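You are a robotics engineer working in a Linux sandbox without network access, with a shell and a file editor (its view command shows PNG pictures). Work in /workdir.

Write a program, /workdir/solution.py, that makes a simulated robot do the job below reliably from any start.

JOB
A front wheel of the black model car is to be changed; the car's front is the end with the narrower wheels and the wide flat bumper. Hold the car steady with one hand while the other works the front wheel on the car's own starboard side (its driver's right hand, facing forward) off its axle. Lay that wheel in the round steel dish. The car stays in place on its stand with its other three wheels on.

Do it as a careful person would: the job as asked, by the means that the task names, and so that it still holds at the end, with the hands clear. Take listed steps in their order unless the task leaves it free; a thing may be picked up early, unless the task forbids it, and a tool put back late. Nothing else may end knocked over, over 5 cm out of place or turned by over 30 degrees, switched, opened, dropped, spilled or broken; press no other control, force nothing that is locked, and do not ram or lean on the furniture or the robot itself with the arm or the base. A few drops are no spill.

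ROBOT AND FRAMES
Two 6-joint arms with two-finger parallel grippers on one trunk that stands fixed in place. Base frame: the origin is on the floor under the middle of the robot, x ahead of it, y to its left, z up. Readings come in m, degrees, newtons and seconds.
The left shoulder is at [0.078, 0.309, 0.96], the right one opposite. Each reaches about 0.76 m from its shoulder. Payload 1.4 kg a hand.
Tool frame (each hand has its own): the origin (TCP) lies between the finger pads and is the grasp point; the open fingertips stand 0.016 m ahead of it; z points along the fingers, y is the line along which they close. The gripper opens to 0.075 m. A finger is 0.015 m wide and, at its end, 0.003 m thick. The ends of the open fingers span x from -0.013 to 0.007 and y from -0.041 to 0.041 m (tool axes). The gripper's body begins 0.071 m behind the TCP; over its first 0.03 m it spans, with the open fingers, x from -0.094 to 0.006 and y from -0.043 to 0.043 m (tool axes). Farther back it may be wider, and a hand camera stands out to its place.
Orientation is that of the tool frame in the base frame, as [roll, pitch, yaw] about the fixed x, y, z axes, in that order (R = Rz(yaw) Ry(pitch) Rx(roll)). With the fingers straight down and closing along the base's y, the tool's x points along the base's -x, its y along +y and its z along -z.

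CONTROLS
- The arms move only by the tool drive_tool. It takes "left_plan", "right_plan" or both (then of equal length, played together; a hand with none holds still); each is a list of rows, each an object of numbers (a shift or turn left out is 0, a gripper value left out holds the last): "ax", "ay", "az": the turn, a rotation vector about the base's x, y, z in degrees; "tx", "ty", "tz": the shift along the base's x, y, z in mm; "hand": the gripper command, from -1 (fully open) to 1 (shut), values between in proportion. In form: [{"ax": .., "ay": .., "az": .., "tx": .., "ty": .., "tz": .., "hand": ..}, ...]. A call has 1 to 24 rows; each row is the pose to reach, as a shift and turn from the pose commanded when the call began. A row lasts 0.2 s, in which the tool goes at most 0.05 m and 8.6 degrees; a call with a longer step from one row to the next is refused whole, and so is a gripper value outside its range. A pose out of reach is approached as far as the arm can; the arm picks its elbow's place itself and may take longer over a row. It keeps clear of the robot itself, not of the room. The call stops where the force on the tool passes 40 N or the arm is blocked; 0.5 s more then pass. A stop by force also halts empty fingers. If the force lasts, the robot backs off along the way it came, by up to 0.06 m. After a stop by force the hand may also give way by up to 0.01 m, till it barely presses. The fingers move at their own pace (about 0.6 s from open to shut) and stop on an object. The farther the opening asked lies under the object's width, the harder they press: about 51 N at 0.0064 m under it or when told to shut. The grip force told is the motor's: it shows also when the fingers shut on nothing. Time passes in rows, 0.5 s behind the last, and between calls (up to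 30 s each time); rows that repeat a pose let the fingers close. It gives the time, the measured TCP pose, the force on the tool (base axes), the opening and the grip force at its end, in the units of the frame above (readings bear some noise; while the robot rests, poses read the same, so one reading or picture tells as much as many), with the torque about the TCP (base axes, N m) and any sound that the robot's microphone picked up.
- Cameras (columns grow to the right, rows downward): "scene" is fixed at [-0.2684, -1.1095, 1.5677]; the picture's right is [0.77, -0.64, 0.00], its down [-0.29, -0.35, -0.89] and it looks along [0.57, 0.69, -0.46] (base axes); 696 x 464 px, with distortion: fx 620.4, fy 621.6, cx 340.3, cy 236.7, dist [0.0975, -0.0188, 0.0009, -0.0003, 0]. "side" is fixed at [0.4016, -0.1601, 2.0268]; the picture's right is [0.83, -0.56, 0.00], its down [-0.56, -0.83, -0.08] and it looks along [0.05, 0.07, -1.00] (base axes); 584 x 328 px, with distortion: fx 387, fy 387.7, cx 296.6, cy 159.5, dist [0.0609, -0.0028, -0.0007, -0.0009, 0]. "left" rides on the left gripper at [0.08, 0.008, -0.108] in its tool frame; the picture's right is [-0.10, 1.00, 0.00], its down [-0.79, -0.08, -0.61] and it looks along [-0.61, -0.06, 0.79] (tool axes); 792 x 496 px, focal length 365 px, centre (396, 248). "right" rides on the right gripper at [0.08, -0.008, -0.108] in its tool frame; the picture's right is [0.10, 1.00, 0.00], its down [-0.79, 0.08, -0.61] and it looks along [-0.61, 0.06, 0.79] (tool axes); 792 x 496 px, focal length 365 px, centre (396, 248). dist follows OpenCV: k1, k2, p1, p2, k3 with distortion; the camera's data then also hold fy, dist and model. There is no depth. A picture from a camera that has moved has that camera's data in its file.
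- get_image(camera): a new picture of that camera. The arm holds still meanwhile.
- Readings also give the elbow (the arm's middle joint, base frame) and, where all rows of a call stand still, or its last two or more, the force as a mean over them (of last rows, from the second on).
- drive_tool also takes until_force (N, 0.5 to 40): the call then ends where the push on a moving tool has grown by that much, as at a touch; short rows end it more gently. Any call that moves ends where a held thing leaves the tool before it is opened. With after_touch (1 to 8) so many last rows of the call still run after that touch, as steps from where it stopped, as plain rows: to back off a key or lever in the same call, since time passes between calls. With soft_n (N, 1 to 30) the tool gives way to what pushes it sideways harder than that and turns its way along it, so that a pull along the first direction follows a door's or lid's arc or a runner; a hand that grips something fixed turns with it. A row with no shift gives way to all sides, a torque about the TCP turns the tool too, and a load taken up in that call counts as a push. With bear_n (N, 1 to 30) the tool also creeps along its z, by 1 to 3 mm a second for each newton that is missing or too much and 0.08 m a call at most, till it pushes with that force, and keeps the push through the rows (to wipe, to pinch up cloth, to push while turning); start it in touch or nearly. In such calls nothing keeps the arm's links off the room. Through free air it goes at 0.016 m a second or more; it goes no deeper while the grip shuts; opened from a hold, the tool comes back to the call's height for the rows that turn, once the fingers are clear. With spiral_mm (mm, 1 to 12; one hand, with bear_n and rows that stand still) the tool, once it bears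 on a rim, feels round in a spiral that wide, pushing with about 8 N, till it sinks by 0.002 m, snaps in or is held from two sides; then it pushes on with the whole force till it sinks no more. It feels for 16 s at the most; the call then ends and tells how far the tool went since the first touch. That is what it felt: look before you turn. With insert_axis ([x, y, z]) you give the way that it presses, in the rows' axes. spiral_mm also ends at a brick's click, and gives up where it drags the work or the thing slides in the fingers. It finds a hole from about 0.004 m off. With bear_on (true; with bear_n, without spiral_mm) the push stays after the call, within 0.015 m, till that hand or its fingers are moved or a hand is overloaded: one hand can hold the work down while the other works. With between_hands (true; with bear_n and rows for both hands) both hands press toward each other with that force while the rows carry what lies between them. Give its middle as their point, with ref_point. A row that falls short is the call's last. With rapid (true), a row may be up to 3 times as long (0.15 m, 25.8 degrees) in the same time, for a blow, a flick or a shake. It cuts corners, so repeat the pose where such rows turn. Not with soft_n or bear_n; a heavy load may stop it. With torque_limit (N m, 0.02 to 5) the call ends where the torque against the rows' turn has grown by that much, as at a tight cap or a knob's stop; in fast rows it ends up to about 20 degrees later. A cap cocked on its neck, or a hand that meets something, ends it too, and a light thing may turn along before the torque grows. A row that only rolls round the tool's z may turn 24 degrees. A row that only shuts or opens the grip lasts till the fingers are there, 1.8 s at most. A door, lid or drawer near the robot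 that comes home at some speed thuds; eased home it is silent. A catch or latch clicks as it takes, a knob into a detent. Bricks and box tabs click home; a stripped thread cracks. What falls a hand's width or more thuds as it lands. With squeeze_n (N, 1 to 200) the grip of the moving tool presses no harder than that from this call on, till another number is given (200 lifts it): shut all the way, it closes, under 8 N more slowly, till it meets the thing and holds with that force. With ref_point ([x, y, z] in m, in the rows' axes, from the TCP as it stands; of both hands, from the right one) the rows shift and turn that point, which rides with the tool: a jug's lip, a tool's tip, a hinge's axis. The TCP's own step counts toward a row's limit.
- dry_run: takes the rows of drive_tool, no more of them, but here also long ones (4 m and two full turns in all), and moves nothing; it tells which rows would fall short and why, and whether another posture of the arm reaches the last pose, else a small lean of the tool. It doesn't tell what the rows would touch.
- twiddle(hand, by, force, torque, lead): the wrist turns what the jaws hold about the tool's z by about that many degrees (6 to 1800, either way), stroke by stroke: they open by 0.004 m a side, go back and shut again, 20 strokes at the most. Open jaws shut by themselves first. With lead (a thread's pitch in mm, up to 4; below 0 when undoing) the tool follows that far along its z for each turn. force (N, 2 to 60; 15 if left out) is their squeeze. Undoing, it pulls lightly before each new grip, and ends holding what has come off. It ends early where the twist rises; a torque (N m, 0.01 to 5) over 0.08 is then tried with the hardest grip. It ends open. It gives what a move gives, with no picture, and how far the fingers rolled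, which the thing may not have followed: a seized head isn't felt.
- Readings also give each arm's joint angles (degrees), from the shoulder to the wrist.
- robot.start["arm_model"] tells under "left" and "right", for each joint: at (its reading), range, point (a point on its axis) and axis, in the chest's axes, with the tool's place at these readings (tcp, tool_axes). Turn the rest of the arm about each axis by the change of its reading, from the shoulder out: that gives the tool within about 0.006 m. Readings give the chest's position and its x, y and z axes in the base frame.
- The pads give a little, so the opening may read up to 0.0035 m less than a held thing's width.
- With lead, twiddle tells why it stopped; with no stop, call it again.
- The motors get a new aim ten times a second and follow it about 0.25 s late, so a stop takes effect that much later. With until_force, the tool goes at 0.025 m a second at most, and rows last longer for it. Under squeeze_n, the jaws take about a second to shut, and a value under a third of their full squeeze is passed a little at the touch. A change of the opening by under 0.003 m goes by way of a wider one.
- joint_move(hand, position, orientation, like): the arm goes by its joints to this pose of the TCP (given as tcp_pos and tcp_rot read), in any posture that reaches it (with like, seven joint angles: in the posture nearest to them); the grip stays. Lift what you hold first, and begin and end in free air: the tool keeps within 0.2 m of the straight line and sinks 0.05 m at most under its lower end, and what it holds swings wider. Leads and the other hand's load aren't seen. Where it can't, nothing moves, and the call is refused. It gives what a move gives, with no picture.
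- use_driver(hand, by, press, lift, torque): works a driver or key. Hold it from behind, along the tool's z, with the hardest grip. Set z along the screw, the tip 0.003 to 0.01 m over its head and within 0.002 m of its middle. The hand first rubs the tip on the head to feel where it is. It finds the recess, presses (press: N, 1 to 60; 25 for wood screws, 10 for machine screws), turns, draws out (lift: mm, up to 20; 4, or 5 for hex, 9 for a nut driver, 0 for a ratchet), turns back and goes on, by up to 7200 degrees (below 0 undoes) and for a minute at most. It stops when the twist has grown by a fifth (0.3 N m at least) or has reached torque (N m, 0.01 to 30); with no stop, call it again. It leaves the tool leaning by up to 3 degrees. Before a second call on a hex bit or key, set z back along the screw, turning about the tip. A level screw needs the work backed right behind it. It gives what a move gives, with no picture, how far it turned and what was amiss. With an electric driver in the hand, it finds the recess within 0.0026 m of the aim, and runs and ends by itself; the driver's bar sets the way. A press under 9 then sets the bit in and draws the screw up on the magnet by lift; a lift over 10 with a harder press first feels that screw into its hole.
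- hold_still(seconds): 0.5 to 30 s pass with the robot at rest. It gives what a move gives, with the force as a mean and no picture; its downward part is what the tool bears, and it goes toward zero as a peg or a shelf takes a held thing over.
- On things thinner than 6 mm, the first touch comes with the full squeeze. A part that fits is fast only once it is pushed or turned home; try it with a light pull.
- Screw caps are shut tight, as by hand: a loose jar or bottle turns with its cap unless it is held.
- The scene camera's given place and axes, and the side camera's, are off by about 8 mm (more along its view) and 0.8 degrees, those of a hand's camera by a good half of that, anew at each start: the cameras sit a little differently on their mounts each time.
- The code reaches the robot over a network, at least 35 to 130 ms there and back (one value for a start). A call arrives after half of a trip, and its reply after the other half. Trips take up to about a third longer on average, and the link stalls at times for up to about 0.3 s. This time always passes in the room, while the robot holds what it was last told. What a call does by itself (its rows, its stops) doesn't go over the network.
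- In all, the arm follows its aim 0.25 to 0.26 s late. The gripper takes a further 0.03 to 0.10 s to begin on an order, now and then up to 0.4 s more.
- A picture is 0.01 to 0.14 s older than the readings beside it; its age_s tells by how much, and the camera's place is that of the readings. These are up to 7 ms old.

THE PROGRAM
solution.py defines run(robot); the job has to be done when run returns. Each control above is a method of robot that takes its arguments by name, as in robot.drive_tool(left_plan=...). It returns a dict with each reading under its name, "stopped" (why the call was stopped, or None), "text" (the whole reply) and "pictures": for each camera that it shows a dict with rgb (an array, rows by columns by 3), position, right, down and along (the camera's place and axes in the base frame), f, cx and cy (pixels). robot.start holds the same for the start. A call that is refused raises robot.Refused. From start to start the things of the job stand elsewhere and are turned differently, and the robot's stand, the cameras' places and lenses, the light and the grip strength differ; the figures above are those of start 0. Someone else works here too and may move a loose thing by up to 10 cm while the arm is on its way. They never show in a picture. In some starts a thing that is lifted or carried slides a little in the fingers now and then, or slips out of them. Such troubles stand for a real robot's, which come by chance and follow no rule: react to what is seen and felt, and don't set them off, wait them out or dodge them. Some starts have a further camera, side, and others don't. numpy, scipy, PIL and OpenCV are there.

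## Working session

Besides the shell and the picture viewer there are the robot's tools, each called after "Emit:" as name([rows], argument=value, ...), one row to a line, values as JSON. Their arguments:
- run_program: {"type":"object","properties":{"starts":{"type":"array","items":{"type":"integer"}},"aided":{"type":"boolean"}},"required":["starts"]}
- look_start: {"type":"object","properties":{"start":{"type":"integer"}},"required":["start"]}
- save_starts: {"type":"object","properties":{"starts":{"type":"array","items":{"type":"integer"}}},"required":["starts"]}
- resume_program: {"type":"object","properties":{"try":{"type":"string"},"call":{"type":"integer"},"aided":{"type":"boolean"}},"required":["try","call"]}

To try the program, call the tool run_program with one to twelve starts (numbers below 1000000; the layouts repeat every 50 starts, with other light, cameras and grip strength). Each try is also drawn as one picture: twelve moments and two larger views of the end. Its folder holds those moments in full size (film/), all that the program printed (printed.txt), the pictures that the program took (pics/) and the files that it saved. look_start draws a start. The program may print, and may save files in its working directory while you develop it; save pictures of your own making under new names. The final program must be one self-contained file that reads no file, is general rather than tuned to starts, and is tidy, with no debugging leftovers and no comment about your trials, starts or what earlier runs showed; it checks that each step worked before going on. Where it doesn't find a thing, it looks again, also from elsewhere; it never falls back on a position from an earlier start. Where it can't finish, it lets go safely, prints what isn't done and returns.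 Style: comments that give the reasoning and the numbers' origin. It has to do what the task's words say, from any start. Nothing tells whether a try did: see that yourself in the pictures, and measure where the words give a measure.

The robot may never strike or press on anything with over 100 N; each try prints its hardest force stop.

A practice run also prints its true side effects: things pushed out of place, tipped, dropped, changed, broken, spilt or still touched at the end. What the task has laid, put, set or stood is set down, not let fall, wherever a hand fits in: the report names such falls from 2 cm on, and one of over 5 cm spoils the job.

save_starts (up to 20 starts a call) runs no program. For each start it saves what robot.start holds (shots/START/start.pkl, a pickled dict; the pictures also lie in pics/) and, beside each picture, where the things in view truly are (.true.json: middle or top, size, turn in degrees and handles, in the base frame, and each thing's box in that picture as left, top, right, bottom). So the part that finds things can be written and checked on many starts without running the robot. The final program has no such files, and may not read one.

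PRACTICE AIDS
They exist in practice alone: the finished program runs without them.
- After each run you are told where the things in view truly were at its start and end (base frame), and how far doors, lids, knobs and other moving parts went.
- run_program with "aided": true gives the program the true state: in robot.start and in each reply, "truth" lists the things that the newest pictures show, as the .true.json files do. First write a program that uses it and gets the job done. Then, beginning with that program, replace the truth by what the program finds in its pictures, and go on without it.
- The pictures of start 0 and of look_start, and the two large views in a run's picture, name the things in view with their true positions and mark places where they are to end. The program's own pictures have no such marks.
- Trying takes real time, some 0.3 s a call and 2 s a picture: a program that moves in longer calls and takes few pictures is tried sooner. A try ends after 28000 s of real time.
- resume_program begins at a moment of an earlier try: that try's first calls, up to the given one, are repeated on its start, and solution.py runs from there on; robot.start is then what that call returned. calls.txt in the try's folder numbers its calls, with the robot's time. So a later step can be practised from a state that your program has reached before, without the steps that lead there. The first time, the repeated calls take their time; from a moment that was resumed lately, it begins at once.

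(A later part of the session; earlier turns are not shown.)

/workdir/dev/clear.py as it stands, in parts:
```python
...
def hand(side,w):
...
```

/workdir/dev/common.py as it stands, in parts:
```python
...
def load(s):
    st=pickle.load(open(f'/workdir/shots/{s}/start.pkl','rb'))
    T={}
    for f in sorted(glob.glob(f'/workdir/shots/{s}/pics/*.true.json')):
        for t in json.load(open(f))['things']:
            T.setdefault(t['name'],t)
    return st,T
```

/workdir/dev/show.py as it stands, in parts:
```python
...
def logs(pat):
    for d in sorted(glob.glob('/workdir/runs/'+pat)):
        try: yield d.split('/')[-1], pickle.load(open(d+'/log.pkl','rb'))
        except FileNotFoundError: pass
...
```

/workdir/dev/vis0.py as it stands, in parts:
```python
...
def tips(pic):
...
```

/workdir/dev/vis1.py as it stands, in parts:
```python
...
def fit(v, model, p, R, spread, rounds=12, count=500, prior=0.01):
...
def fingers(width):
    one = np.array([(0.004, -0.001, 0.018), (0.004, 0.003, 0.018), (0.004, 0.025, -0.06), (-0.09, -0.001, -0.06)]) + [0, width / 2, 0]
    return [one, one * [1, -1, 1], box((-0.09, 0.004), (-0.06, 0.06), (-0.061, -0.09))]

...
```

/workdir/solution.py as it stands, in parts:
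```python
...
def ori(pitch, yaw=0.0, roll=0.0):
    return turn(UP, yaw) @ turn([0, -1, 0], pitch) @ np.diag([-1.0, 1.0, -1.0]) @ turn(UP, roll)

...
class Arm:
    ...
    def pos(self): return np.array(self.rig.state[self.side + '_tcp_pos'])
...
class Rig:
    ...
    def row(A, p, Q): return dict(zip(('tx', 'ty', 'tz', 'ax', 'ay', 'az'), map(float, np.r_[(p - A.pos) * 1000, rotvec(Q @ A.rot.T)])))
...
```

Emit:
run_program(starts=[41], aided=true)

```text
start 41: the program ran to its end; ended at 20 s after 76 calls; force stops 0; side effects: none; picture: runs/017_start41/film.png
truly, at the start (base frame, m): model car middle [0.634, 0.019, 0.936], turned -90.0 degrees; right front axle middle [0.522, -0.098, 0.896], turned to -0.0 degrees (shut 0.0, open 360.0); steel parts dish middle [0.655, -0.466, 0.871], turned 108.0 degrees; front wheel middle [0.528, -0.097, 0.896], turned -86.0 degrees; right steering knuckle middle [0.534, -0.097, 0.896], turned to 0.0 degrees (shut -14.0, open 14.0); pliers middle [0.546, -0.227, 0.857], turned -153.0 degrees; body clip middle [0.581, -0.146, 0.914], turned -65.0 degrees; red battery lead middle [0.544, -0.021, 0.908]; right rear axle middle [0.508, 0.194, 0.901], turned to -0.0 degrees (shut 0.0, open 360.0); rear wheel middle [0.512, 0.194, 0.901], turned -86.0 degrees; black battery lead middle [0.55, -0.021, 0.909]; right body post middle [0.585, -0.145, 0.909], turned to -0.0 degrees (shut -90.0, open 90.0); pliers handle middle [0.539, -0.258, 0.858], turned to 0.0 degrees (shut 0.0, open 32.0); right front battery strap middle [0.549, -0.01, 0.895], turned -90.0 degrees; right battery plug middle [0.544, 0.01, 0.907], turned 3.0 degrees; right rear battery strap middle [0.543, 0.083, 0.896], turned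 -90.0 degrees
truly, at the end (base frame, m): model car middle [0.634, 0.019, 0.936], turned -90.0 degrees; right front axle middle [0.522, -0.098, 0.896], turned to -0.0 degrees (shut 0.0, open 360.0); steel parts dish middle [0.655, -0.466, 0.871], turned 108.0 degrees; front wheel middle [0.528, -0.097, 0.896], turned -86.0 degrees; black battery lead middle [0.55, -0.021, 0.909]; right steering knuckle middle [0.534, -0.097, 0.896], turned to 0.0 degrees (shut -14.0, open 14.0); red battery lead middle [0.544, -0.021, 0.908]; right front battery strap middle [0.549, -0.01, 0.895], turned -90.0 degrees; right battery plug middle [0.544, 0.01, 0.907], turned 3.0 degrees; cooling fan middle [0.622, 0.035, 0.916], turned to 0.0 degrees (shut 0.0, open 360.0); body clip middle [0.581, -0.146, 0.914], turned -65.0 degrees; right body post middle [0.585, -0.145, 0.909], turned to -0.0 degrees (shut -90.0, open 90.0); pack A connector middle [0.543, 0.034, 0.907], turned to -0.0 degrees (shut 0.0, open 40.0); battery pack middle [0.538, 0.048, 0.9], turned -87.0 degrees; left body post middle [0.676, -0.141, 0.909], turned to -0.0 degrees (shut -90.0, open 90.0); car stand middle [0.622, 0.018, 0.863], turned -90.0 degrees
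truly, parts that move: right front axle turns from 0 (shut) to 360 (open) degrees: -0 at the start, -0 to -0 on the way, -0 at the end; right steering knuckle turns from -14 (shut) to 14 (open) degrees: 0 at the start, 0 to 0 on the way, 0 at the end; right rear axle turns from 0 (shut) to 360 (open) degrees: -0 at the start, -0 to -0 on the way, -0 at the end; right body post turns from -90 (shut) to 90 (open) degrees: -0 at the start, -0 to -0 on the way, -0 at the end; pliers handle turns from 0 (shut) to 32 (open) degrees: 0 at the start, 0 to 0 on the way, 0 at the end; pack A connector turns from 0 (shut) to 40 (open) degrees: -0 at the start, -0 to -0 on the way, -0 at the end; cooling fan turns from 0 (shut) to 360 (open) degrees: 0 at the start, 0 to 0 on the way, 0 at the end; left body post turns from -90 (shut) to 90 (open) degrees: -0 at the start, -0 to -0 on the way, -0 at the end
[(82, 14), (76, 0), (76, 10), (76, 20), (76, 30), (70, 10), (70, 20), (70, 30)]
0.09 0 35 [ 36.  59.  41.  31.  90. -35.] 15 [None, 20, 48, None, None, 36, None, None]
0.09 0 45 [ 36.  59.  41.  32.  90. -45.] 15 [None, 0, 40, None, None, 28, 48, None]
0.09 0 55 [ 37.  59.  41.  34.  90. -55.] 15 [44, -12, 24, 48, None, 20, 40, None]
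0.09 0 62 [ 37.  59.  41.  34.  91. -62.] 15 [40, -16, 20, 40, None, 16, 36, None]
0.09 0 75 [ 37.  59.  41.  36.  91. -75.] 15 [20, -24, 0, 32, 40, -8, 28, 40]
0.1 0 45 [ 36.  60.  41.  30.  90. -46.] 15 [None, 8, 48, None, None, 36, None, None]
0.1 0 55 [ 36.  60.  41.  31.  90. -56.] 15 [None, -4, 40, None, None, 32, 48, None]
0.09 -10 45 [ 35.  59.  41.  34.  86. -54.] 15 [None, 24, 48, None, None, 40, None, None]
0.09 -10 55 [ 36.  59.  41.  35.  86. -64.] 15 [None, 16, 44, None, None, 36, None, None]
every row is in reach
```

```bash
cd /workdir && cat > dev/main.py <<'E'
"""Take the starboard front wheel off the model car and lay it in the steel dish.

The left hand presses the car onto its stand while the right hand grips the tyre
across its diameter, pulls it off along the axle and lays it flat in the dish.

The arms' readings are off by up to a few centimetres, differently in each posture,
and the open jaws clear the tyre by only 3 mm a side. So each hand finds its target
with its own camera, and again at every step as it closes in: camera and fingers
share the error, which then cancels.

Units are metres, degrees and newtons.
"""
import itertools
from collections import namedtuple

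import cv2
import numpy as np
from scipy import ndimage
from scipy.optimize import least_squares
from scipy.spatial.transform import Rotation


class Setback(Exception):
    """A step did not work; the text says how."""


# ------------------------------------------------------------------ geometry

X, Y, UP = np.eye(3)
ORIGIN = np.zeros(3)


class Pose(namedtuple('Pose', 'pos rot score', defaults=[0.0])):
    """Where a thing is; score tells how well its outline was seen there (0 to 1)."""

    def at(self, points):
        """The thing's own points in the outer frame."""
        return self.pos + np.asarray(points) @ self.rot.T

    def carry(self, inner):
        """A pose that is given in this frame, in the outer frame."""
        return Pose(self.at(inner.pos), self.rot @ inner.rot)

    def relate(self, outer):
        """A pose that is given in the outer frame, in this frame."""
        return Pose((outer.pos - self.pos) @ self.rot, self.rot.T @ outer.rot)


def turn(vector):
    return Rotation.from_rotvec(vector, degrees=True).as_matrix()


def rotvec(rot):
    return Rotation.from_matrix(rot).as_rotvec(degrees=True)


def heading(vector):
    return np.degrees(np.arctan2(vector[1], vector[0]))


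def pointing(pitch, yaw=0.0, roll=0.0):
    """A tool raised from straight down by pitch, toward yaw, and rolled about its fingers."""
    return turn(UP * yaw) @ turn(Y * (180 - pitch)) @ turn(UP * roll)


def box(xs, ys, zs):
    return np.array(list(itertools.product(xs, ys, zs)), float)


def rings(radius, *xs):
    """Circles round the x axis; two of them span a cylinder."""
    angles = np.linspace(0, 2 * np.pi, 48, endpoint=False)
    return np.array([(x, radius * np.cos(a), radius * np.sin(a)) for x in xs for a in angles])


# -------------------------------------------------------------------- models
# A model is a list of convex parts: (corner points, tint, probes along the outline).
# A tint weighs log red, green and blue such that the part exceeds its surroundings
# by 1 or more. Only differences across an outline count, so exposure and colour cast
# drop out. The sizes are the things' own, measured in pictures from several sides.

BLACK = np.float32([-2, 0, 0])  # bench, floor and wall are all rich in red
GREEN = np.float32([-2, 2, 0])
ORANGE = np.float32([2, 0, -2])
STEEL = np.float32([0, -3, 3])  # grey on a yellow bench

# A front wheel, x along the axle and inboard. Light shows between the spokes.
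WHEEL_RADIUS, WHEEL_HALF = 0.0345, 0.0175
TYRE = rings(WHEEL_RADIUS, -WHEEL_HALF, WHEEL_HALF)
WHEEL = [(TYRE, BLACK, 90), (rings(0.023, -0.016), -BLACK, 60)]
LYING = turn(Y * 90)

# The car, from the middle of its starboard front wheel: x to port, y aft, z up.
# The wide rear wheel and the narrow front wheels tell which end is which.
STRAPS = np.array([[0.0265, 0.0855, 0.016], [0.0265, 0.179, 0.016]])
STRAP = np.vstack([box((-0.0285, 0.0285), (-0.0105, 0.0105), (0,)),
                   box((-0.0285,), (-0.0105, 0.0105), (-0.028,))])
SLEEVE = np.vstack([box((0.066,), (0.052, 0.060), (0.025, 0.031)),
                    box((0.091,), (0.055, 0.063), (0.030, 0.036))])
CHASSIS = [(TYRE + X * 0.203, BLACK, 25), (STRAP + STRAPS[0], GREEN, 30), (SLEEVE, ORANGE, 30)]
NOSE = CHASSIS + [(TYRE, BLACK, 50)]
CAR = NOSE + [(STRAP + STRAPS[1], GREEN, 30),
              (rings(0.036, -0.03, 0.03) + [0.002, 0.291, 0.005], BLACK, 50)]
DECK = np.array([0.096, 0.025, 0.016])  # bare plate, well clear of the switch and the leads

# The dish, from the middle of its rim.
DISH_RADIUS, DISH_DEPTH, DISH_HEIGHT = 0.073, 0.0285, 0.042
DISH = [(rings(DISH_RADIUS, 0)[:, ::-1], STEEL, 80)]

# The hand, in the tool frame; the finger is given from its pad outward.
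TIP = UP * 0.016
FINGER = np.array([(0.004, -0.001, 0.018), (0.004, 0.003, 0.018),
                   (0.004, 0.025, -0.06), (-0.09, -0.001, -0.06)])
PALM = box((-0.09, 0.004), (-0.06, 0.06), (-0.061, -0.09))


# -------------------------------------------------------------------- vision

def sample(image, pixels):
    return cv2.remap(image, pixels.astype(np.float32), None, cv2.INTER_LINEAR,
                     borderMode=cv2.BORDER_REPLICATE)


class View:
    """A hand camera's picture, in which models are found by their outlines."""

    def __init__(self, picture, mount):
        axes = np.array([picture['right'], picture['down'], picture['along']], float).T
        self.axes = Rotation.from_matrix(axes).as_matrix()
        self.pos = np.array(picture['position']) + self.axes @ mount
        self.focal, self.centre = picture['f'], np.array([picture['cx'], picture['cy']])
        # The blur and the added 8 keep the grain in black parts from counting as contrast.
        self.log = np.log(cv2.GaussianBlur(np.float32(picture['rgb']), (0, 0), 0.8) + 8)
        self.clear = np.zeros(self.log.shape[:2], np.float32)
        self.clear[2:-2, 2:-2] = 1

    def project(self, points):
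        local = (points - self.pos) @ self.axes
        return local[..., :2] / np.maximum(local[..., 2:], 0.01) * self.focal + self.centre

    def ray(self, pixel):
        return self.axes @ np.r_[(pixel - self.centre) / self.focal, 1]

    def hide(self, points):
        """Ignore what lies behind this solid."""
        cv2.fillConvexPoly(self.clear, cv2.convexHull(np.int32(self.project(points))), 0)

    def outline(self, corners, pose, count):
        """Evenly spaced points on a part's outline, and their outward normals in the picture."""
        pixels = self.project(pose.at(corners))
        hull = cv2.convexHull(np.float32(pixels), returnPoints=False)[:, 0]
        after = np.roll(hull, -1)
        sides = pixels[after] - pixels[hull]
        lengths = np.linalg.norm(sides, axis=1) + 1e-9
        ends = np.cumsum(lengths)
        marks = (np.arange(count) + 0.5) * ends[-1] / count
        i = np.searchsorted(ends, marks)
        rest = ((ends[i] - marks) / lengths[i])[:, None]
        points = corners[hull[i]] * rest + corners[after[i]] * (1 - rest)
        return points, sides[i, ::-1] * [1, -1] / lengths[i, None]

    def match(self, model, pose, moves, gap):
        """For each move (shift, turn) of the pose: the mean contrast between gap pixels
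        inside and outside the model's outlines, and the share of them that is in view."""
        pivot = np.mean([corners.mean(0) for corners, _, _ in model], axis=0)
        turns = (turn(moves[:, 3:]) @ pose.rot).transpose(0, 2, 1)
        contrast, seen = [], []
        for corners, tint, count in model:
            points, normals = self.outline(corners, pose, count)
            pixels = self.project(pose.at(pivot) + moves[:, None, :3] + (points - pivot) @ turns)
            image = cv2.GaussianBlur(self.log @ tint, (0, 0), gap / 2.5)
            step = sample(image, pixels - gap * normals) - sample(image, pixels + gap * normals)
            seen.append(sample(self.clear, pixels))
            contrast.append(np.tanh(step) * seen[-1])
        return np.hstack(contrast).mean(1), np.hstack(seen).mean(1)

    def refine(self, model, pose, shift, angle):
        """Fit a model that is within about shift and angle of the pose. Each round draws
        poses round the best of the last, and looks at a narrower band along the outline."""
        random = np.random.default_rng(0)
        pivot = np.mean([corners.mean(0) for corners, _, _ in model], axis=0)
        spread = np.r_[np.broadcast_to(shift, 3), np.broadcast_to(angle, 3)]
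        widest = 0.6 * np.max(shift) * self.focal / np.linalg.norm(pose.at(pivot) - self.pos)
        scatter, drift = np.eye(6), np.zeros(6)
        for gap in np.geomspace(max(widest, 2), 1.5, 12):
            draws = random.multivariate_normal(np.zeros(6), scatter, 500)
            contrast, _ = self.match(model, pose, draws * spread, gap)
            # A slight pull toward the guess settles what the picture leaves open.
            best = draws[np.argsort(0.01 * ((draws + drift) ** 2).sum(1) - contrast)[:40]]
            scatter = 0.25 * scatter + 0.75 * best.T @ best / len(best)
            drift += best.mean(0)
            move = best.mean(0) * spread
            rot = turn(move[3:]) @ pose.rot
            pose = Pose(pose.at(pivot) + move[:3] - rot @ pivot, rot)
        contrast, seen = self.match(model, pose, np.zeros((1, 6)), 2.5)
        # Up to half of the outline may be hidden without lowering the score.
        return pose._replace(score=contrast[0] / max(seen[0], 0.5))

    def search(self, model, pose, span, angle):
        """Find a model anywhere within span of the pose: refine the likeliest few places."""
        count = 20000
        span = np.broadcast_to(span, 3)
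        moves = np.zeros((count, 6))
        moves[:, :3] = np.random.default_rng(0).uniform(-span, span, (count, 3))
        pitch = max(0.005, np.cbrt(np.prod(2 * span) / count))
        gap = 0.6 * pitch * self.focal / np.linalg.norm(pose.pos - self.pos)
        contrast, _ = self.match(model, pose, moves, gap)
        fits = []
        for _ in range(3):
            shift = moves[contrast.argmax(), :3]
            fits.append(self.refine(model, Pose(pose.pos + shift, pose.rot), pitch, angle))
            contrast[np.linalg.norm(moves[:, :3] - shift, axis=1) < 3 * pitch] = -1
        return likeliest(fits)


def likeliest(fits):
    return max(fits, key=lambda fit: fit.score, default=Pose(ORIGIN, np.eye(3)))


def spot_car(view):
    """Take each pair of green patches for the battery straps, and fit the whole car to it."""
    green = ndimage.binary_opening(view.log @ GREEN > 0.8, iterations=2)
    labels, _ = ndimage.label(ndimage.binary_closing(green, iterations=3))
    largest = np.argsort(-np.bincount(labels.ravel())[1:])[:4] + 1
    rays = [view.ray(np.argwhere(labels == label).mean(0)[::-1]) for label in largest]
    rays = [ray / -ray[2] for ray in rays if ray[2] < 0]
    fits = []
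    for front, rear in itertools.permutations(rays, 2):
        # Both straps lie at one height, so their known spacing gives the distance.
        drop = np.linalg.norm(STRAPS[1] - STRAPS[0]) / np.linalg.norm(rear - front)
        if 0.12 < drop < 0.5:
            rot = turn(UP * (heading(rear - front) - 90))
            guess = Pose(view.pos + front * drop - rot @ STRAPS[0], rot)
            fits.append(view.refine(CAR, view.refine(CAR, guess, 0.015, (3, 3, 6)), 0.006, 3))
    return likeliest(fits)


# ---------------------------------------------------------------------- arms

# N m per radian, from how far each joint gives under a push. The wrist is the soft part.
STIFFNESS = np.array([80.0, 80.0, 80.0, 10.0, 10.0, 10.0])


def ramp(change, step):
    """Split a move (shift, turn) into rows; 6 degrees a row keeps under the limit of 8.6."""
    rows = max(1, np.linalg.norm(change[:3]) / step, np.linalg.norm(change[3:]) / 6)
    return np.linspace(0, 1, int(np.ceil(rows)) + 1)[1:, None] * change


def difference(start, end):
    return np.r_[end.pos - start.pos, rotvec(end.rot @ start.rot.T)]


class Arm:
    """One arm with its gripper and camera. Both arms share the newest readings."""

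    def __init__(self, robot, side, readings):
        self.robot, self.side, self.readings = robot, side, readings
        model = robot.start['arm_model'][side]
        chest = Pose(np.array(robot.start['chest position']), np.eye(3))
        self.live = [i for i, axis in enumerate(model['axis']) if np.any(axis)]
        axes = np.array(model['axis'], float)[self.live]
        self.axes = axes / np.linalg.norm(axes, axis=1)[:, None]
        self.pivots = chest.at(model['point'])[self.live]
        self.zero = np.array(model['at'])[self.live]
        tool_axes = Rotation.from_matrix(np.transpose(model['tool_axes'])).as_matrix()
        self.zero_tool = chest.carry(Pose(model['tcp'], tool_axes))
        # The command runs ahead of the soft joints, so plans leave room before the
        # joints' stops, and more before the straight elbow, where the arm gets stuck.
        self.low, self.high = np.array(model['range'], float)[self.live].T + [[6], [-6]]
        self.low[2] = 33
        self.mount = ORIGIN  # the camera's offset from its given place, in its own axes
        self.held = None     # the wheel's pose in the tool frame while it is gripped
        self.lean = np.zeros(6)  # how far the command lies beyond what the hand presses on
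        self.way_out = []    # tool poses that lead back into free air, the nearest last
        self.heard = ''

    @property
    def tool(self):
        rot = Rotation.from_euler('xyz', self.readings[self.side + '_tcp_rot'], degrees=True)
        return Pose(np.array(self.readings[self.side + '_tcp_pos']), rot.as_matrix())

    @property
    def joints(self):
        return np.array(self.readings[self.side + '_joint angles'])[self.live]

    @property
    def width(self):
        return self.readings[self.side + '_width']

    @property
    def force(self):
        return np.array(self.readings[self.side + '_contact_force'])

    def bearing(self, point):
        return heading(point - self.pivots[0])

    def tool_at(self, joints):
        link = Pose(ORIGIN, np.eye(3))
        for pivot, rot in zip(self.pivots, turn(self.axes * (joints - self.zero)[:, None])):
            link = link.carry(Pose(pivot - rot @ pivot, rot))
        return link.carry(self.zero_tool)

    def posture(self, target, rot, point, start, weights=1.0):
        """Joints that put a point of the tool on the target, as near to rot as reach allows."""
        def miss(joints):
            tool = self.tool_at(joints)
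            return np.r_[(tool.at(point) - target) * 5000, rotvec(tool.rot @ rot.T) * weights]
        start = np.clip(start, self.low + 1, self.high - 1)
        return least_squares(miss, start, bounds=(self.low, self.high)).x

    def reachable(self, target, rot, point=ORIGIN, weights=1.0):
        return self.tool_at(self.posture(target, rot, point, self.joints, weights)).rot

    def drive(self, changes, **hand):
        """Play rows of (shift, turn), each counted from the present command."""
        rows = [dict(zip(('tx', 'ty', 'tz', 'ax', 'ay', 'az'),
                         np.r_[change[:3] * 1000, change[3:]].tolist()), **hand)
                for change in changes]
        try:
            reply = self.robot.drive_tool(**{self.side + '_plan': rows})
        except self.robot.Refused as why:
            raise Setback(f'a move of the {self.side} arm was refused: {why}') from why
        self.readings.update(reply)
        self.heard = str(reply.get('heard', ''))
        if reply['stopped']:
            raise Setback(f'the {self.side} arm was stopped: {reply["stopped"]}')

    def travel(self, target, rot, point=ORIGIN, step=0.03):
        """Take a point of the tool straight to the target, through reachable poses only."""
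        tool, joints = self.tool, self.joints
        here = Pose(tool.at(point), tool.rot)
        path = ramp(difference(here, Pose(target, self.reachable(target, rot, point))), step)
        rows = []
        for change in path[:24]:
            joints = self.posture(here.pos + change[:3], turn(change[3:]) @ here.rot, point, joints)
            rows.append(difference(tool, self.tool_at(joints)))
        self.drive(rows)
        if len(path) > 24:
            self.travel(target, rot, point, step)

    def nudge(self, shift):
        self.drive(ramp(np.r_[shift, ORIGIN], 0.01))

    def settle(self, target, rot, tolerance):
        """Travel slowly, then work off what friction has left, short of overshooting."""
        self.travel(target, rot, step=0.012)
        for _ in range(4):
            if np.linalg.norm(target - self.tool.pos) < tolerance:
                break
            self.nudge(0.7 * (target - self.tool.pos))

    def grip(self, command):
        self.drive(np.zeros((3, 6)), hand=command)

    def press(self, force):
        """Have the fingertips, which rest on something, push with this force: command
        each joint ahead by what it gives under the load. At more than 7 degrees the
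        arm would count as blocked, so the force is cut down to stay below that."""
        joints = self.joints
        levers = np.array([self.tool_at(joints + d).at(TIP) - self.tool_at(joints - d).at(TIP)
                           for d in np.eye(6) / 2]) / np.radians(1)
        give = np.degrees(levers @ force / STIFFNESS)
        give /= max(1, np.abs(give).max() / 6.7)
        before, self.lean = self.lean, difference(self.tool_at(joints), self.tool_at(joints + give))
        self.drive(ramp(self.lean - before, 0.012))

    def back_out(self):
        if self.lean.any():
            self.press(ORIGIN)
        while self.way_out:
            pose = self.way_out.pop()
            self.travel(pose.pos, pose.rot, step=0.02)

    def look(self):
        """A new picture, without what the hand and the wheel in it cover."""
        view = View(self.robot.get_image(camera=self.side)['pictures'][self.side], self.mount)
        finger = FINGER + Y * self.width / 2
        for solid in (finger, finger * [1, -1, 1], PALM):
            view.hide(self.tool.at(solid))
        return view

    def stand_by(self, y, yaw, pitch=26):
        """Go to a place high before the bench; at this pitch the camera overlooks it."""
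        self.travel(np.array([0.33, y, 1.11]), pointing(pitch, yaw))


# ------------------------------------------------------------- looking round

# Scores from which a fit is believed; true fits score about half as much again.
CAR_SEEN, WHEEL_SEEN, DISH_SEEN = 0.28, 0.38, 0.58

# Places (y, yaw) to look from, in turn. Each arm keeps to its own side.
CAR_LOOKOUTS = {'left': [(0.16, -12), (0.26, -35), (0.26, 10)],
                'right': [(-0.15, 25), (-0.08, 40), (-0.26, 0)]}
DISH_LOOKOUTS = [(-0.40, -5), (-0.30, -30), (-0.46, -25), (-0.20, 5)]


def calibrate(arm):
    """Find where the camera sits on its mount, from the open fingertips against the wall."""
    for pitch in (62, 72, 54):
        arm.stand_by(CAR_LOOKOUTS[arm.side][0][0], 0, pitch)
        view = arm.look()
        grey = np.exp(view.log).mean(2)
        across, misses = [], []
        for tip in arm.tool.at(box((0.003,), (-0.0385, 0.0385), (0.016,))):
            corner = np.int32(view.project(tip)) - 50
            patch = grey[corner[1]:corner[1] + 110, corner[0]:corner[0] + 100]
            labels, _ = ndimage.label(patch < 0.5 * np.percentile(patch, 75))
            # The finger comes up from below, and is the darkest thing there.
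            rows, columns = np.nonzero(labels == labels[60:].flat[patch[60:].argmin()])
            ray = view.ray(corner + [columns[rows <= rows.min() + 3].mean(), rows.min()])
            across.append(np.eye(3) - np.outer(ray, ray) / (ray @ ray))
            misses.append(across[-1] @ (tip - view.pos))
        across, misses = np.vstack(across), np.concatenate(misses)
        offset = np.linalg.lstsq(across, misses, rcond=None)[0]
        # One shift of the camera puts both rays through their tips only if both are right.
        if np.linalg.norm(across @ offset - misses) < 0.002 and np.linalg.norm(offset) < 0.035:
            arm.mount = offset @ view.axes
            return
    raise Setback(f'the {arm.side} camera cannot make out its fingertips')


def find_car(arm):
    for y, yaw in CAR_LOOKOUTS[arm.side]:
        arm.stand_by(y, yaw)
        car = spot_car(arm.look())
        if car.score > CAR_SEEN:
            return car
    raise Setback('the car is not to be seen')


def find_dish(arm, height):
    """Search the bench within reach for a rim at about this height."""
    for y, yaw in DISH_LOOKOUTS:
        arm.stand_by(y, yaw)
        ahead = np.r_[arm.tool.pos[:2], height] + turn(UP * yaw) @ X * 0.27
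        dish = arm.look().search(DISH, Pose(ahead, np.eye(3)), (0.22, 0.28, 0.045), (2, 2, 0))
        if dish.score > DISH_SEEN:
            return dish
    raise Setback('the dish is not to be seen')


def believed(fit, least, name):
    if fit.score < least:
        raise Setback(f'{name} is not where it was seen before')
    return fit


# ------------------------------------------------------- taking the wheel off

def face_wheel(arm, wheel):
    """Bring the open hand before the wheel. Returns the wheel and the hand's orientation."""
    axle = wheel.rot @ X
    # Nearly along the axle, and twisted about it so that the hand's body leans away
    # from the other hand.
    rot = turn(axle * 20) @ pointing(76, heading(axle))
    # The gap of 6 cm to the fingertips covers the error of a look from afar.
    before = wheel.pos - axle * 0.092
    for place in (before + UP * 0.13, before):
        arm.travel(place, rot)
        arm.way_out.append(Pose(place, rot))
    found = believed(arm.look().search(WHEEL, wheel, 0.05, 2), WHEEL_SEEN, 'the wheel')
    arm.way_out[-1] = Pose(found.pos - axle * 0.07, rot)
    arm.settle(found.pos - axle * 0.06, rot, 0.003)
    found = arm.look().refine(WHEEL, wheel._replace(pos=found.pos), 0.005, 2)
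    return wheel._replace(pos=believed(found, WHEEL_SEEN, 'the wheel').pos), rot


def hold_car(arm, car):
    """Press the shut fingertips on the front deck. Returns the car as this hand sees it."""
    level = turn(UP * heading(car.rot @ X))
    # As steep as reach allows; the roll keeps the camera off the battery and the other hand.
    rot = pointing(24, arm.bearing(car.at(DECK)), 53)
    rot = arm.reachable(car.at(DECK) + UP * 0.02, rot, TIP)
    arm.grip(1)
    for back, above, span in ((0.09, 0.04, 0.03), (0.025, 0.025, 0.015)):
        arm.travel(car.at(DECK) - rot @ UP * back + UP * above, rot, TIP)
        arm.way_out.append(Pose(arm.tool.pos + UP * 0.02, rot))
        car = believed(arm.look().search(NOSE, car, span, 3), CAR_SEEN, 'the car')
    spot = car.at(DECK)
    arm.travel(spot + UP * 0.015, rot, TIP, 0.01)
    arm.travel(spot - UP * 0.003, rot, TIP, 0.005)
    # First a light push, which shows whether the deck bears the tips. The firm one slants
    # against the coming pull, by less than the tips' friction of about 0.65 can hold.
    for force in (-UP * 4, level @ [7.5, -2.2, -15]):
        arm.press(force)
        miss = (arm.tool.at(TIP) - spot) @ level
        if np.any(np.abs(miss) > (0.03, 0.022, 0.012)):
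            raise Setback('the left hand does not rest on the deck')
    return arm.look().refine(CHASSIS, car, 0.005, 2)


def grip_wheel(arm, wheel, rot, approach):
    """Slide the jaws over the tyre along approach, by sight, and shut them."""
    # At 40 mm from the wheel's middle the fingertips are just short of the tyre. At 11 mm
    # they overlap it by 22 mm: a firm hold, but too little to wedge between open jaws.
    for back in (0.04, 0.025, 0.011):
        for _ in range(3):
            arm.settle(wheel.pos - approach * back, rot, 0.0015)
            found = believed(arm.look().refine(WHEEL, wheel, 0.004, 2), WHEEL_SEEN, 'the wheel')
            wheel = wheel._replace(pos=found.pos)
            miss = np.abs((wheel.pos - approach * back - arm.tool.pos) @ rot)
            if np.all(miss < (0.005, 0.0018, 0.004)):
                break
        if np.any(miss > (0.009, 0.004, 0.008)):
            raise Setback('the jaws cannot be lined up with the wheel')
    arm.grip(1)
    if not grips_tyre(arm):
        raise Setback('the jaws did not close on the tyre')
    return arm.tool.relate(wheel)


def grips_tyre(arm):
    return abs(arm.width - 2 * WHEEL_RADIUS) < 0.0045


def pull_wheel(right, left, car, axle):
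    """Pull in small steps till the wheel pops out of its seat, then draw it off the axle."""
    start = right.tool.pos
    for _ in range(7):
        right.nudge(-axle * 0.005)
        pulled = (start - right.tool.pos) @ axle
        if 'pop' in right.heard or pulled > 0.015:
            break
    if 'pop' not in right.heard:
        # Without the sound, the wheel is off only if the car stayed behind.
        now = left.look().search(CHASSIS, car, 0.02, 2)
        if now.score < CAR_SEEN or pulled - (car.pos - now.pos) @ axle < 0.01:
            right.settle(start, right.tool.rot, 0.003)
            raise Setback('the wheel did not come off its axle')
    return start


def take_wheel_off(left, right):
    """Leaves the wheel in the right hand, just off the axle."""
    car, car_from_right = find_car(left), find_car(right)
    # The car stands level; the mean of two cameras' headings halves their errors.
    level = turn(UP * heading((car.rot + car_from_right.rot) @ X))
    axle = level @ X
    if axle @ X < 0.7:
        raise Setback("the car's starboard side is turned away from the robot")
    wheel, rot = face_wheel(right, Pose(car_from_right.pos, level))
    car = hold_car(left, car)
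    held = grip_wheel(right, wheel, rot, axle)
    start = pull_wheel(right, left, car, axle)
    right.held = held
    # The axle reaches through the wheel's whole width; then up over the bumper and the tools.
    clear = start - axle * 0.047 + UP * 0.003
    right.way_out = [Pose(clear + UP * 0.05, right.tool.rot)]
    right.travel(clear, right.tool.rot, step=0.01)


# ------------------------------------------------------ laying it in the dish

def look_past_wheel(arm):
    """A picture with the held wheel hidden. Follows the wheel if it has slid in the jaws."""
    if not grips_tyre(arm):
        raise Setback('the wheel slipped out of the jaws')
    view = arm.look()
    wheel = view.refine(WHEEL, arm.tool.carry(arm.held), 0.004, 6)
    if wheel.score > 0.5:
        arm.held = arm.tool.relate(wheel)
    view.hide(arm.tool.carry(arm.held).at(TYRE * 1.05))
    return view


def underside(rot):
    """From the middle of a wheel that is turned so, down to its lowest point."""
    upright = abs(rot[2, 0])
    return WHEEL_HALF * upright + WHEEL_RADIUS * np.sqrt(max(0, 1 - upright ** 2))


def bring_over(arm, spot, clearance, step=0.03):
    """Hold the wheel as flat as reach allows, with its lowest point so far over the spot."""
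    axis = arm.held.rot @ X
    flat = Rotation.align_vectors([UP], [axis])[0].as_matrix()
    # The hand's slant to the axle adds to the reach when its body leans toward the robot.
    roll = -100 if axis[0] < 0 else 0
    wish = pointing(0, arm.bearing(spot), roll) @ flat
    rot = arm.reachable(spot + UP * (clearance + 0.025), wish, arm.held.pos, (1, 1, 0.15))
    lying = rot @ arm.held.rot
    # A slanting wheel tips forward from its low edge when it is let go; allow for that.
    tipping = lying @ X * [1, 1, 0] * WHEEL_HALF
    arm.travel(spot - tipping + UP * (clearance + underside(lying)), rot, arm.held.pos, step)


def follow_dish(arm, dish):
    """Carry the wheel over the dish, which someone may have moved. Returns the dish."""
    lookouts = [ORIGIN, Y * 0.1, -Y * 0.08, -X * 0.08]
    bring_over(arm, dish.pos, 0.035)
    for _ in range(8):
        guess = Pose(dish.pos, np.eye(3))
        found = look_past_wheel(arm).search(DISH, guess, (0.14, 0.14, 0.035), (2, 2, 0))
        if found.score > DISH_SEEN:
            dish = found
            if np.linalg.norm((arm.tool.at(arm.held.pos) - dish.pos)[:2]) < 0.02:
                return dish
            bring_over(arm, dish.pos, 0.025)
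        elif lookouts:
            bring_over(arm, dish.pos + lookouts.pop(0), 0.1)
    raise Setback('the dish is not where it was seen before')


def set_down(arm, floor):
    """Lower the wheel till it rests at about this height, let go and draw the hand off."""
    start = arm.tool.pos[2]
    for step in range(1, 16):
        arm.nudge(-UP * 0.006)
        wheel = arm.tool.carry(arm.held)
        height = wheel.pos[2] - underside(wheel.rot) - floor
        # Friction alone lets the hand trail by up to 15 mm; beyond that it is borne.
        if height < -0.004 or step * 0.006 - (start - arm.tool.pos[2]) > 0.017:
            break
    away = arm.tool.pos - wheel.rot @ X * 0.045 + UP * 0.01
    arm.way_out = [Pose(away + UP * 0.05 - X * 0.03, arm.tool.rot)]
    arm.held = None
    arm.grip(-1)
    arm.travel(away, arm.tool.rot, step=0.01)


def lay_in_dish(arm, dish):
    dish = follow_dish(arm, dish)
    bring_over(arm, dish.pos - UP * DISH_DEPTH, 0.015, 0.01)
    found = look_past_wheel(arm).refine(DISH, dish, 0.008, (2, 2, 0))
    arm.way_out = [Pose(arm.tool.pos + UP * 0.05, arm.tool.rot)]
    dish = believed(found, DISH_SEEN, 'the dish')
    bring_over(arm, dish.pos - UP * DISH_DEPTH, 0.006, 0.006)
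    set_down(arm, dish.pos[2] - DISH_DEPTH)
    return dish


def wheel_in_dish(view, dish):
    middle = dish.pos + UP * (WHEEL_HALF - DISH_DEPTH)
    return view.search(WHEEL, Pose(middle, LYING), (0.03, 0.03, 0.012), (6, 6, 0))


# ------------------------------------------------------------------- the job

def run(robot):
    readings = dict(robot.start)
    left, right = Arm(robot, 'left', readings), Arm(robot, 'right', readings)
    try:
        calibrate(left)
        calibrate(right)
        dish = find_dish(right, find_car(right).pos[2])
        take_wheel_off(left, right)
        left.back_out()
        right.back_out()
        dish = lay_in_dish(right, dish)
        wheel_in_dish(right.look(), dish)
    except Setback as why:
        print('Not done:', why)
        right.look()
        right.grip(-1)
    left.back_out()
    left.grip(-1)
    right.back_out()
    find_car(left)
    dish = find_dish(right, dish.pos[2])
    wheel_in_dish(right.look(), dish)
E
cat > dev/harness.py <<'E'


# ---- development harness
import pickle, sys, traceback
_run = run
LOG, NOTES = [], []
_NAMES = {id(v): k for k, v in dict(WHEEL=WHEEL, CAR=CAR, NOSE=NOSE, CHASSIS=CHASSIS, DISH=DISH).items()}
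def _caller():
    f = sys._getframe(2); names = []
    while f and f.f_code.co_name != 'run': names.append(f.f_code.co_name); f = f.f_back
    return '/'.join(n for n in names[::-1] if n not in ('drive', 'look', '_wrapped', '<listcomp>', '<lambda>', 'persist'))
class _Robot:
    def __init__(s, r): s.r, s.start, s.Refused, s.last, s.T = r, r.start, r.Refused, r.start, {}
    def drive_tool(s, **kw):
        r = s.last = s.r.drive_tool(**kw); side = list(kw)[0].split('_')[0]; who = _caller()
        short = [r[k] for k in r if 'reach' in k]; row = kw[side + '_plan'][-1]
        NOTES.append('%.1f %s %s d%s -> %s F%s w%.4f q%s %s' % (r['t'], side[0], who, [round(row[k]) for k in ('tx', 'ty', 'tz')], r[side + '_tcp_pos'], r[side + '_contact_force'], r[side + '_width'], [round(x) for x in r[side + '_joint angles']], r.get('heard', '')))
        if short or r['stopped'] or r.get('heard', 'pop') != 'pop': print('!!', r['t'], side, who, str(short)[:130], r['stopped'], r.get('heard')); NOTES.append('!! %s %s' % (short, r['stopped']))
        return r
    def get_image(s, camera):
        r = s.r.get_image(camera=camera); pic = dict(r['pictures'][camera])
        pic['png'] = cv2.imencode('.jpg', np.asarray(pic.pop('rgb')), [cv2.IMWRITE_JPEG_QUALITY, 97, cv2.IMWRITE_JPEG_SAMPLING_FACTOR, cv2.IMWRITE_JPEG_SAMPLING_FACTOR_444])[1]
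        LOG.append(dict(tag=_caller(), cam=camera, pic=pic, fits=[], state={k: v for k, v in s.last.items() if k not in ('pictures', 'text', 'truth', 'arm_model')}, truth=r.get('truth')))
        return r
_depth = [0]
def _spy(name):
    inner = getattr(View, name)
    def _wrapped(self, model, pose, *a):
        _depth[0] += 1; out = inner(self, model, pose, *a); _depth[0] -= 1
        if not _depth[0]:
            LOG[-1]['mount'] = (self.pos - LOG[-1]['pic']['position']) @ self.axes
            LOG[-1]['fits'].append((_NAMES.get(id(model)), tuple(pose), tuple(out), name, a))
            NOTES.append('    #%d %s %s %s %.2f d%s r%s' % (len(LOG) - 1, LOG[-1]['tag'], _NAMES.get(id(model)), out.pos.round(4), out.score, ((out.pos - pose.pos) * 1000).round(), rotvec(out.rot).round(1)))
        return out
    setattr(View, name, _wrapped)
_spy('refine'); _spy('search')
def run(robot):
    np.set_printoptions(precision=4, suppress=True)
    try: _run(_Robot(robot))
    finally:
        pickle.dump(LOG, open('log.pkl', 'wb')); open('notes.txt', 'w').write('\n'.join(NOTES) + '\n')
E
cat > dev/t_old.py <<'E'
import sys,time; sys.path.insert(0,'/workdir/dev')
import vis1; from show import logs
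from main import *
np.set_printoptions(precision=2,suppress=True,linewidth=200)
for n,L in list(logs('016*'))+list(logs('012*')):
    out=[]
    for e in L:
        if e['tag'] in('survey','after','end'):
            v=View(e['pic'],ORIGIN); t=time.time()
            if e['cam']=='left':
                w=np.array(e['truth']['model car']['centre'])+[-.106,-.116,-.04]; c=spot_car(v); out+=[e['tag'],((c.pos-w)*1000).round(),round(heading(c.rot@X),1),round(float(c.score),2)]
            else:
                d=np.r_[e['truth']['steel parts dish']['centre'][:2],0.892]; c=v.search(DISH,Pose(np.array([.6,-.42,.896]),np.eye(3)),(0.22, 0.28, 0.045), (2, 2, 0)); out+=['D',((c.pos-d)*1000).round(),round(float(c.score),2),'w',round(float(wheel_in_dish(v,c).score),2)]
    print(n,*out,round(time.time()-t,1))
print(np.allclose(pointing(30,20,50),vis1.ori(30,20,50)))
E
python dev/t_old.py; cat dev/main.py dev/harness.py > solution.py; df -h /workdir | tail -1
```

```text
016_start0 survey [ 3.  9. -5.] 6.7 0.43 D [8. 2. 7.] 0.88 w 0.19 after [ 4. 10. -3.] 7.0 0.48 D [8. 3. 7.] 0.87 w 0.65 0.8
016_start1 survey [ -1.  28. -21.] 7.1 0.52 D [ -9. -20.  21.] 0.88 w 0.19 after [  0.  26. -25.] 8.7 0.47 D [ -9. -21.  22.] 0.87 w 0.61 0.7
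016_start15 survey [-3. -6. -7.] 0.4 0.49 D [-25.  -6. -14.] 0.88 w 0.16 after [ 13. -21. -16.] 9.3 0.4 D [-25.  -5. -14.] 0.88 w 0.43 0.7
016_start17 survey [11. -3. 17.] 6.9 0.49 D [-12.  -1.  15.] 0.87 w 0.15 0.6
016_start41 survey [  5.  25. -14.] 7.1 0.46 D [-4. 11. -7.] 0.87 w 0.17 after [ -4.  31. -18.] 3.9 0.46 D [-97.  48.  17.] 0.42 w 0.31 0.6
016_start47 survey [  2.  -8. -14.] 3.9 0.47 D [-17. -22.   5.] 0.78 w 0.37 after [  1.  -5. -18.] 3.9 0.45 D [-18. -22.   3.] 0.76 w 0.72 0.7
016_start6 survey [  7. -13.  -1.] 3.5 0.45 D [-5.  2.  6.] 0.89 w 0.17 after [  4. -10.  11.] 4.5 0.45 D [-6.  3.  7.] 0.88 w 0.65 0.7
016_start7 survey [ -1. -10.  12.] 3.5 0.46 D [ 12. -23.  32.] 0.87 w 0.2 after [ -0. -10.   9.] 4.0 0.44 D [ 10. -25.  30.] 0.87 w 0.51 0.7
012_start13 survey [ -5. -21.  10.] -0.2 0.52 D [ -9. -32.  25.] 0.88 w 0.21 after [-11. -21.   7.] -0.8 0.46 D [-13. -33.  27.] 0.87 w 0.49 0.7
012_start2 survey [-11.   8. -15.] 2.7 0.48 D [-5. -1.  9.] 0.9 w 0.2 after [-12.  10. -17.] 2.1 0.43 D [-2.  0.  9.] 0.89 w 0.58 0.6
012_start41 survey [  4.  26. -27.] 6.6 0.48 D [-2. 10. -8.] 0.87 w 0.16 after [-16.  45. -13.] -4.3 0.44 0.6
True
/dev/vda        252G  2.7G   79G   4% /
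```

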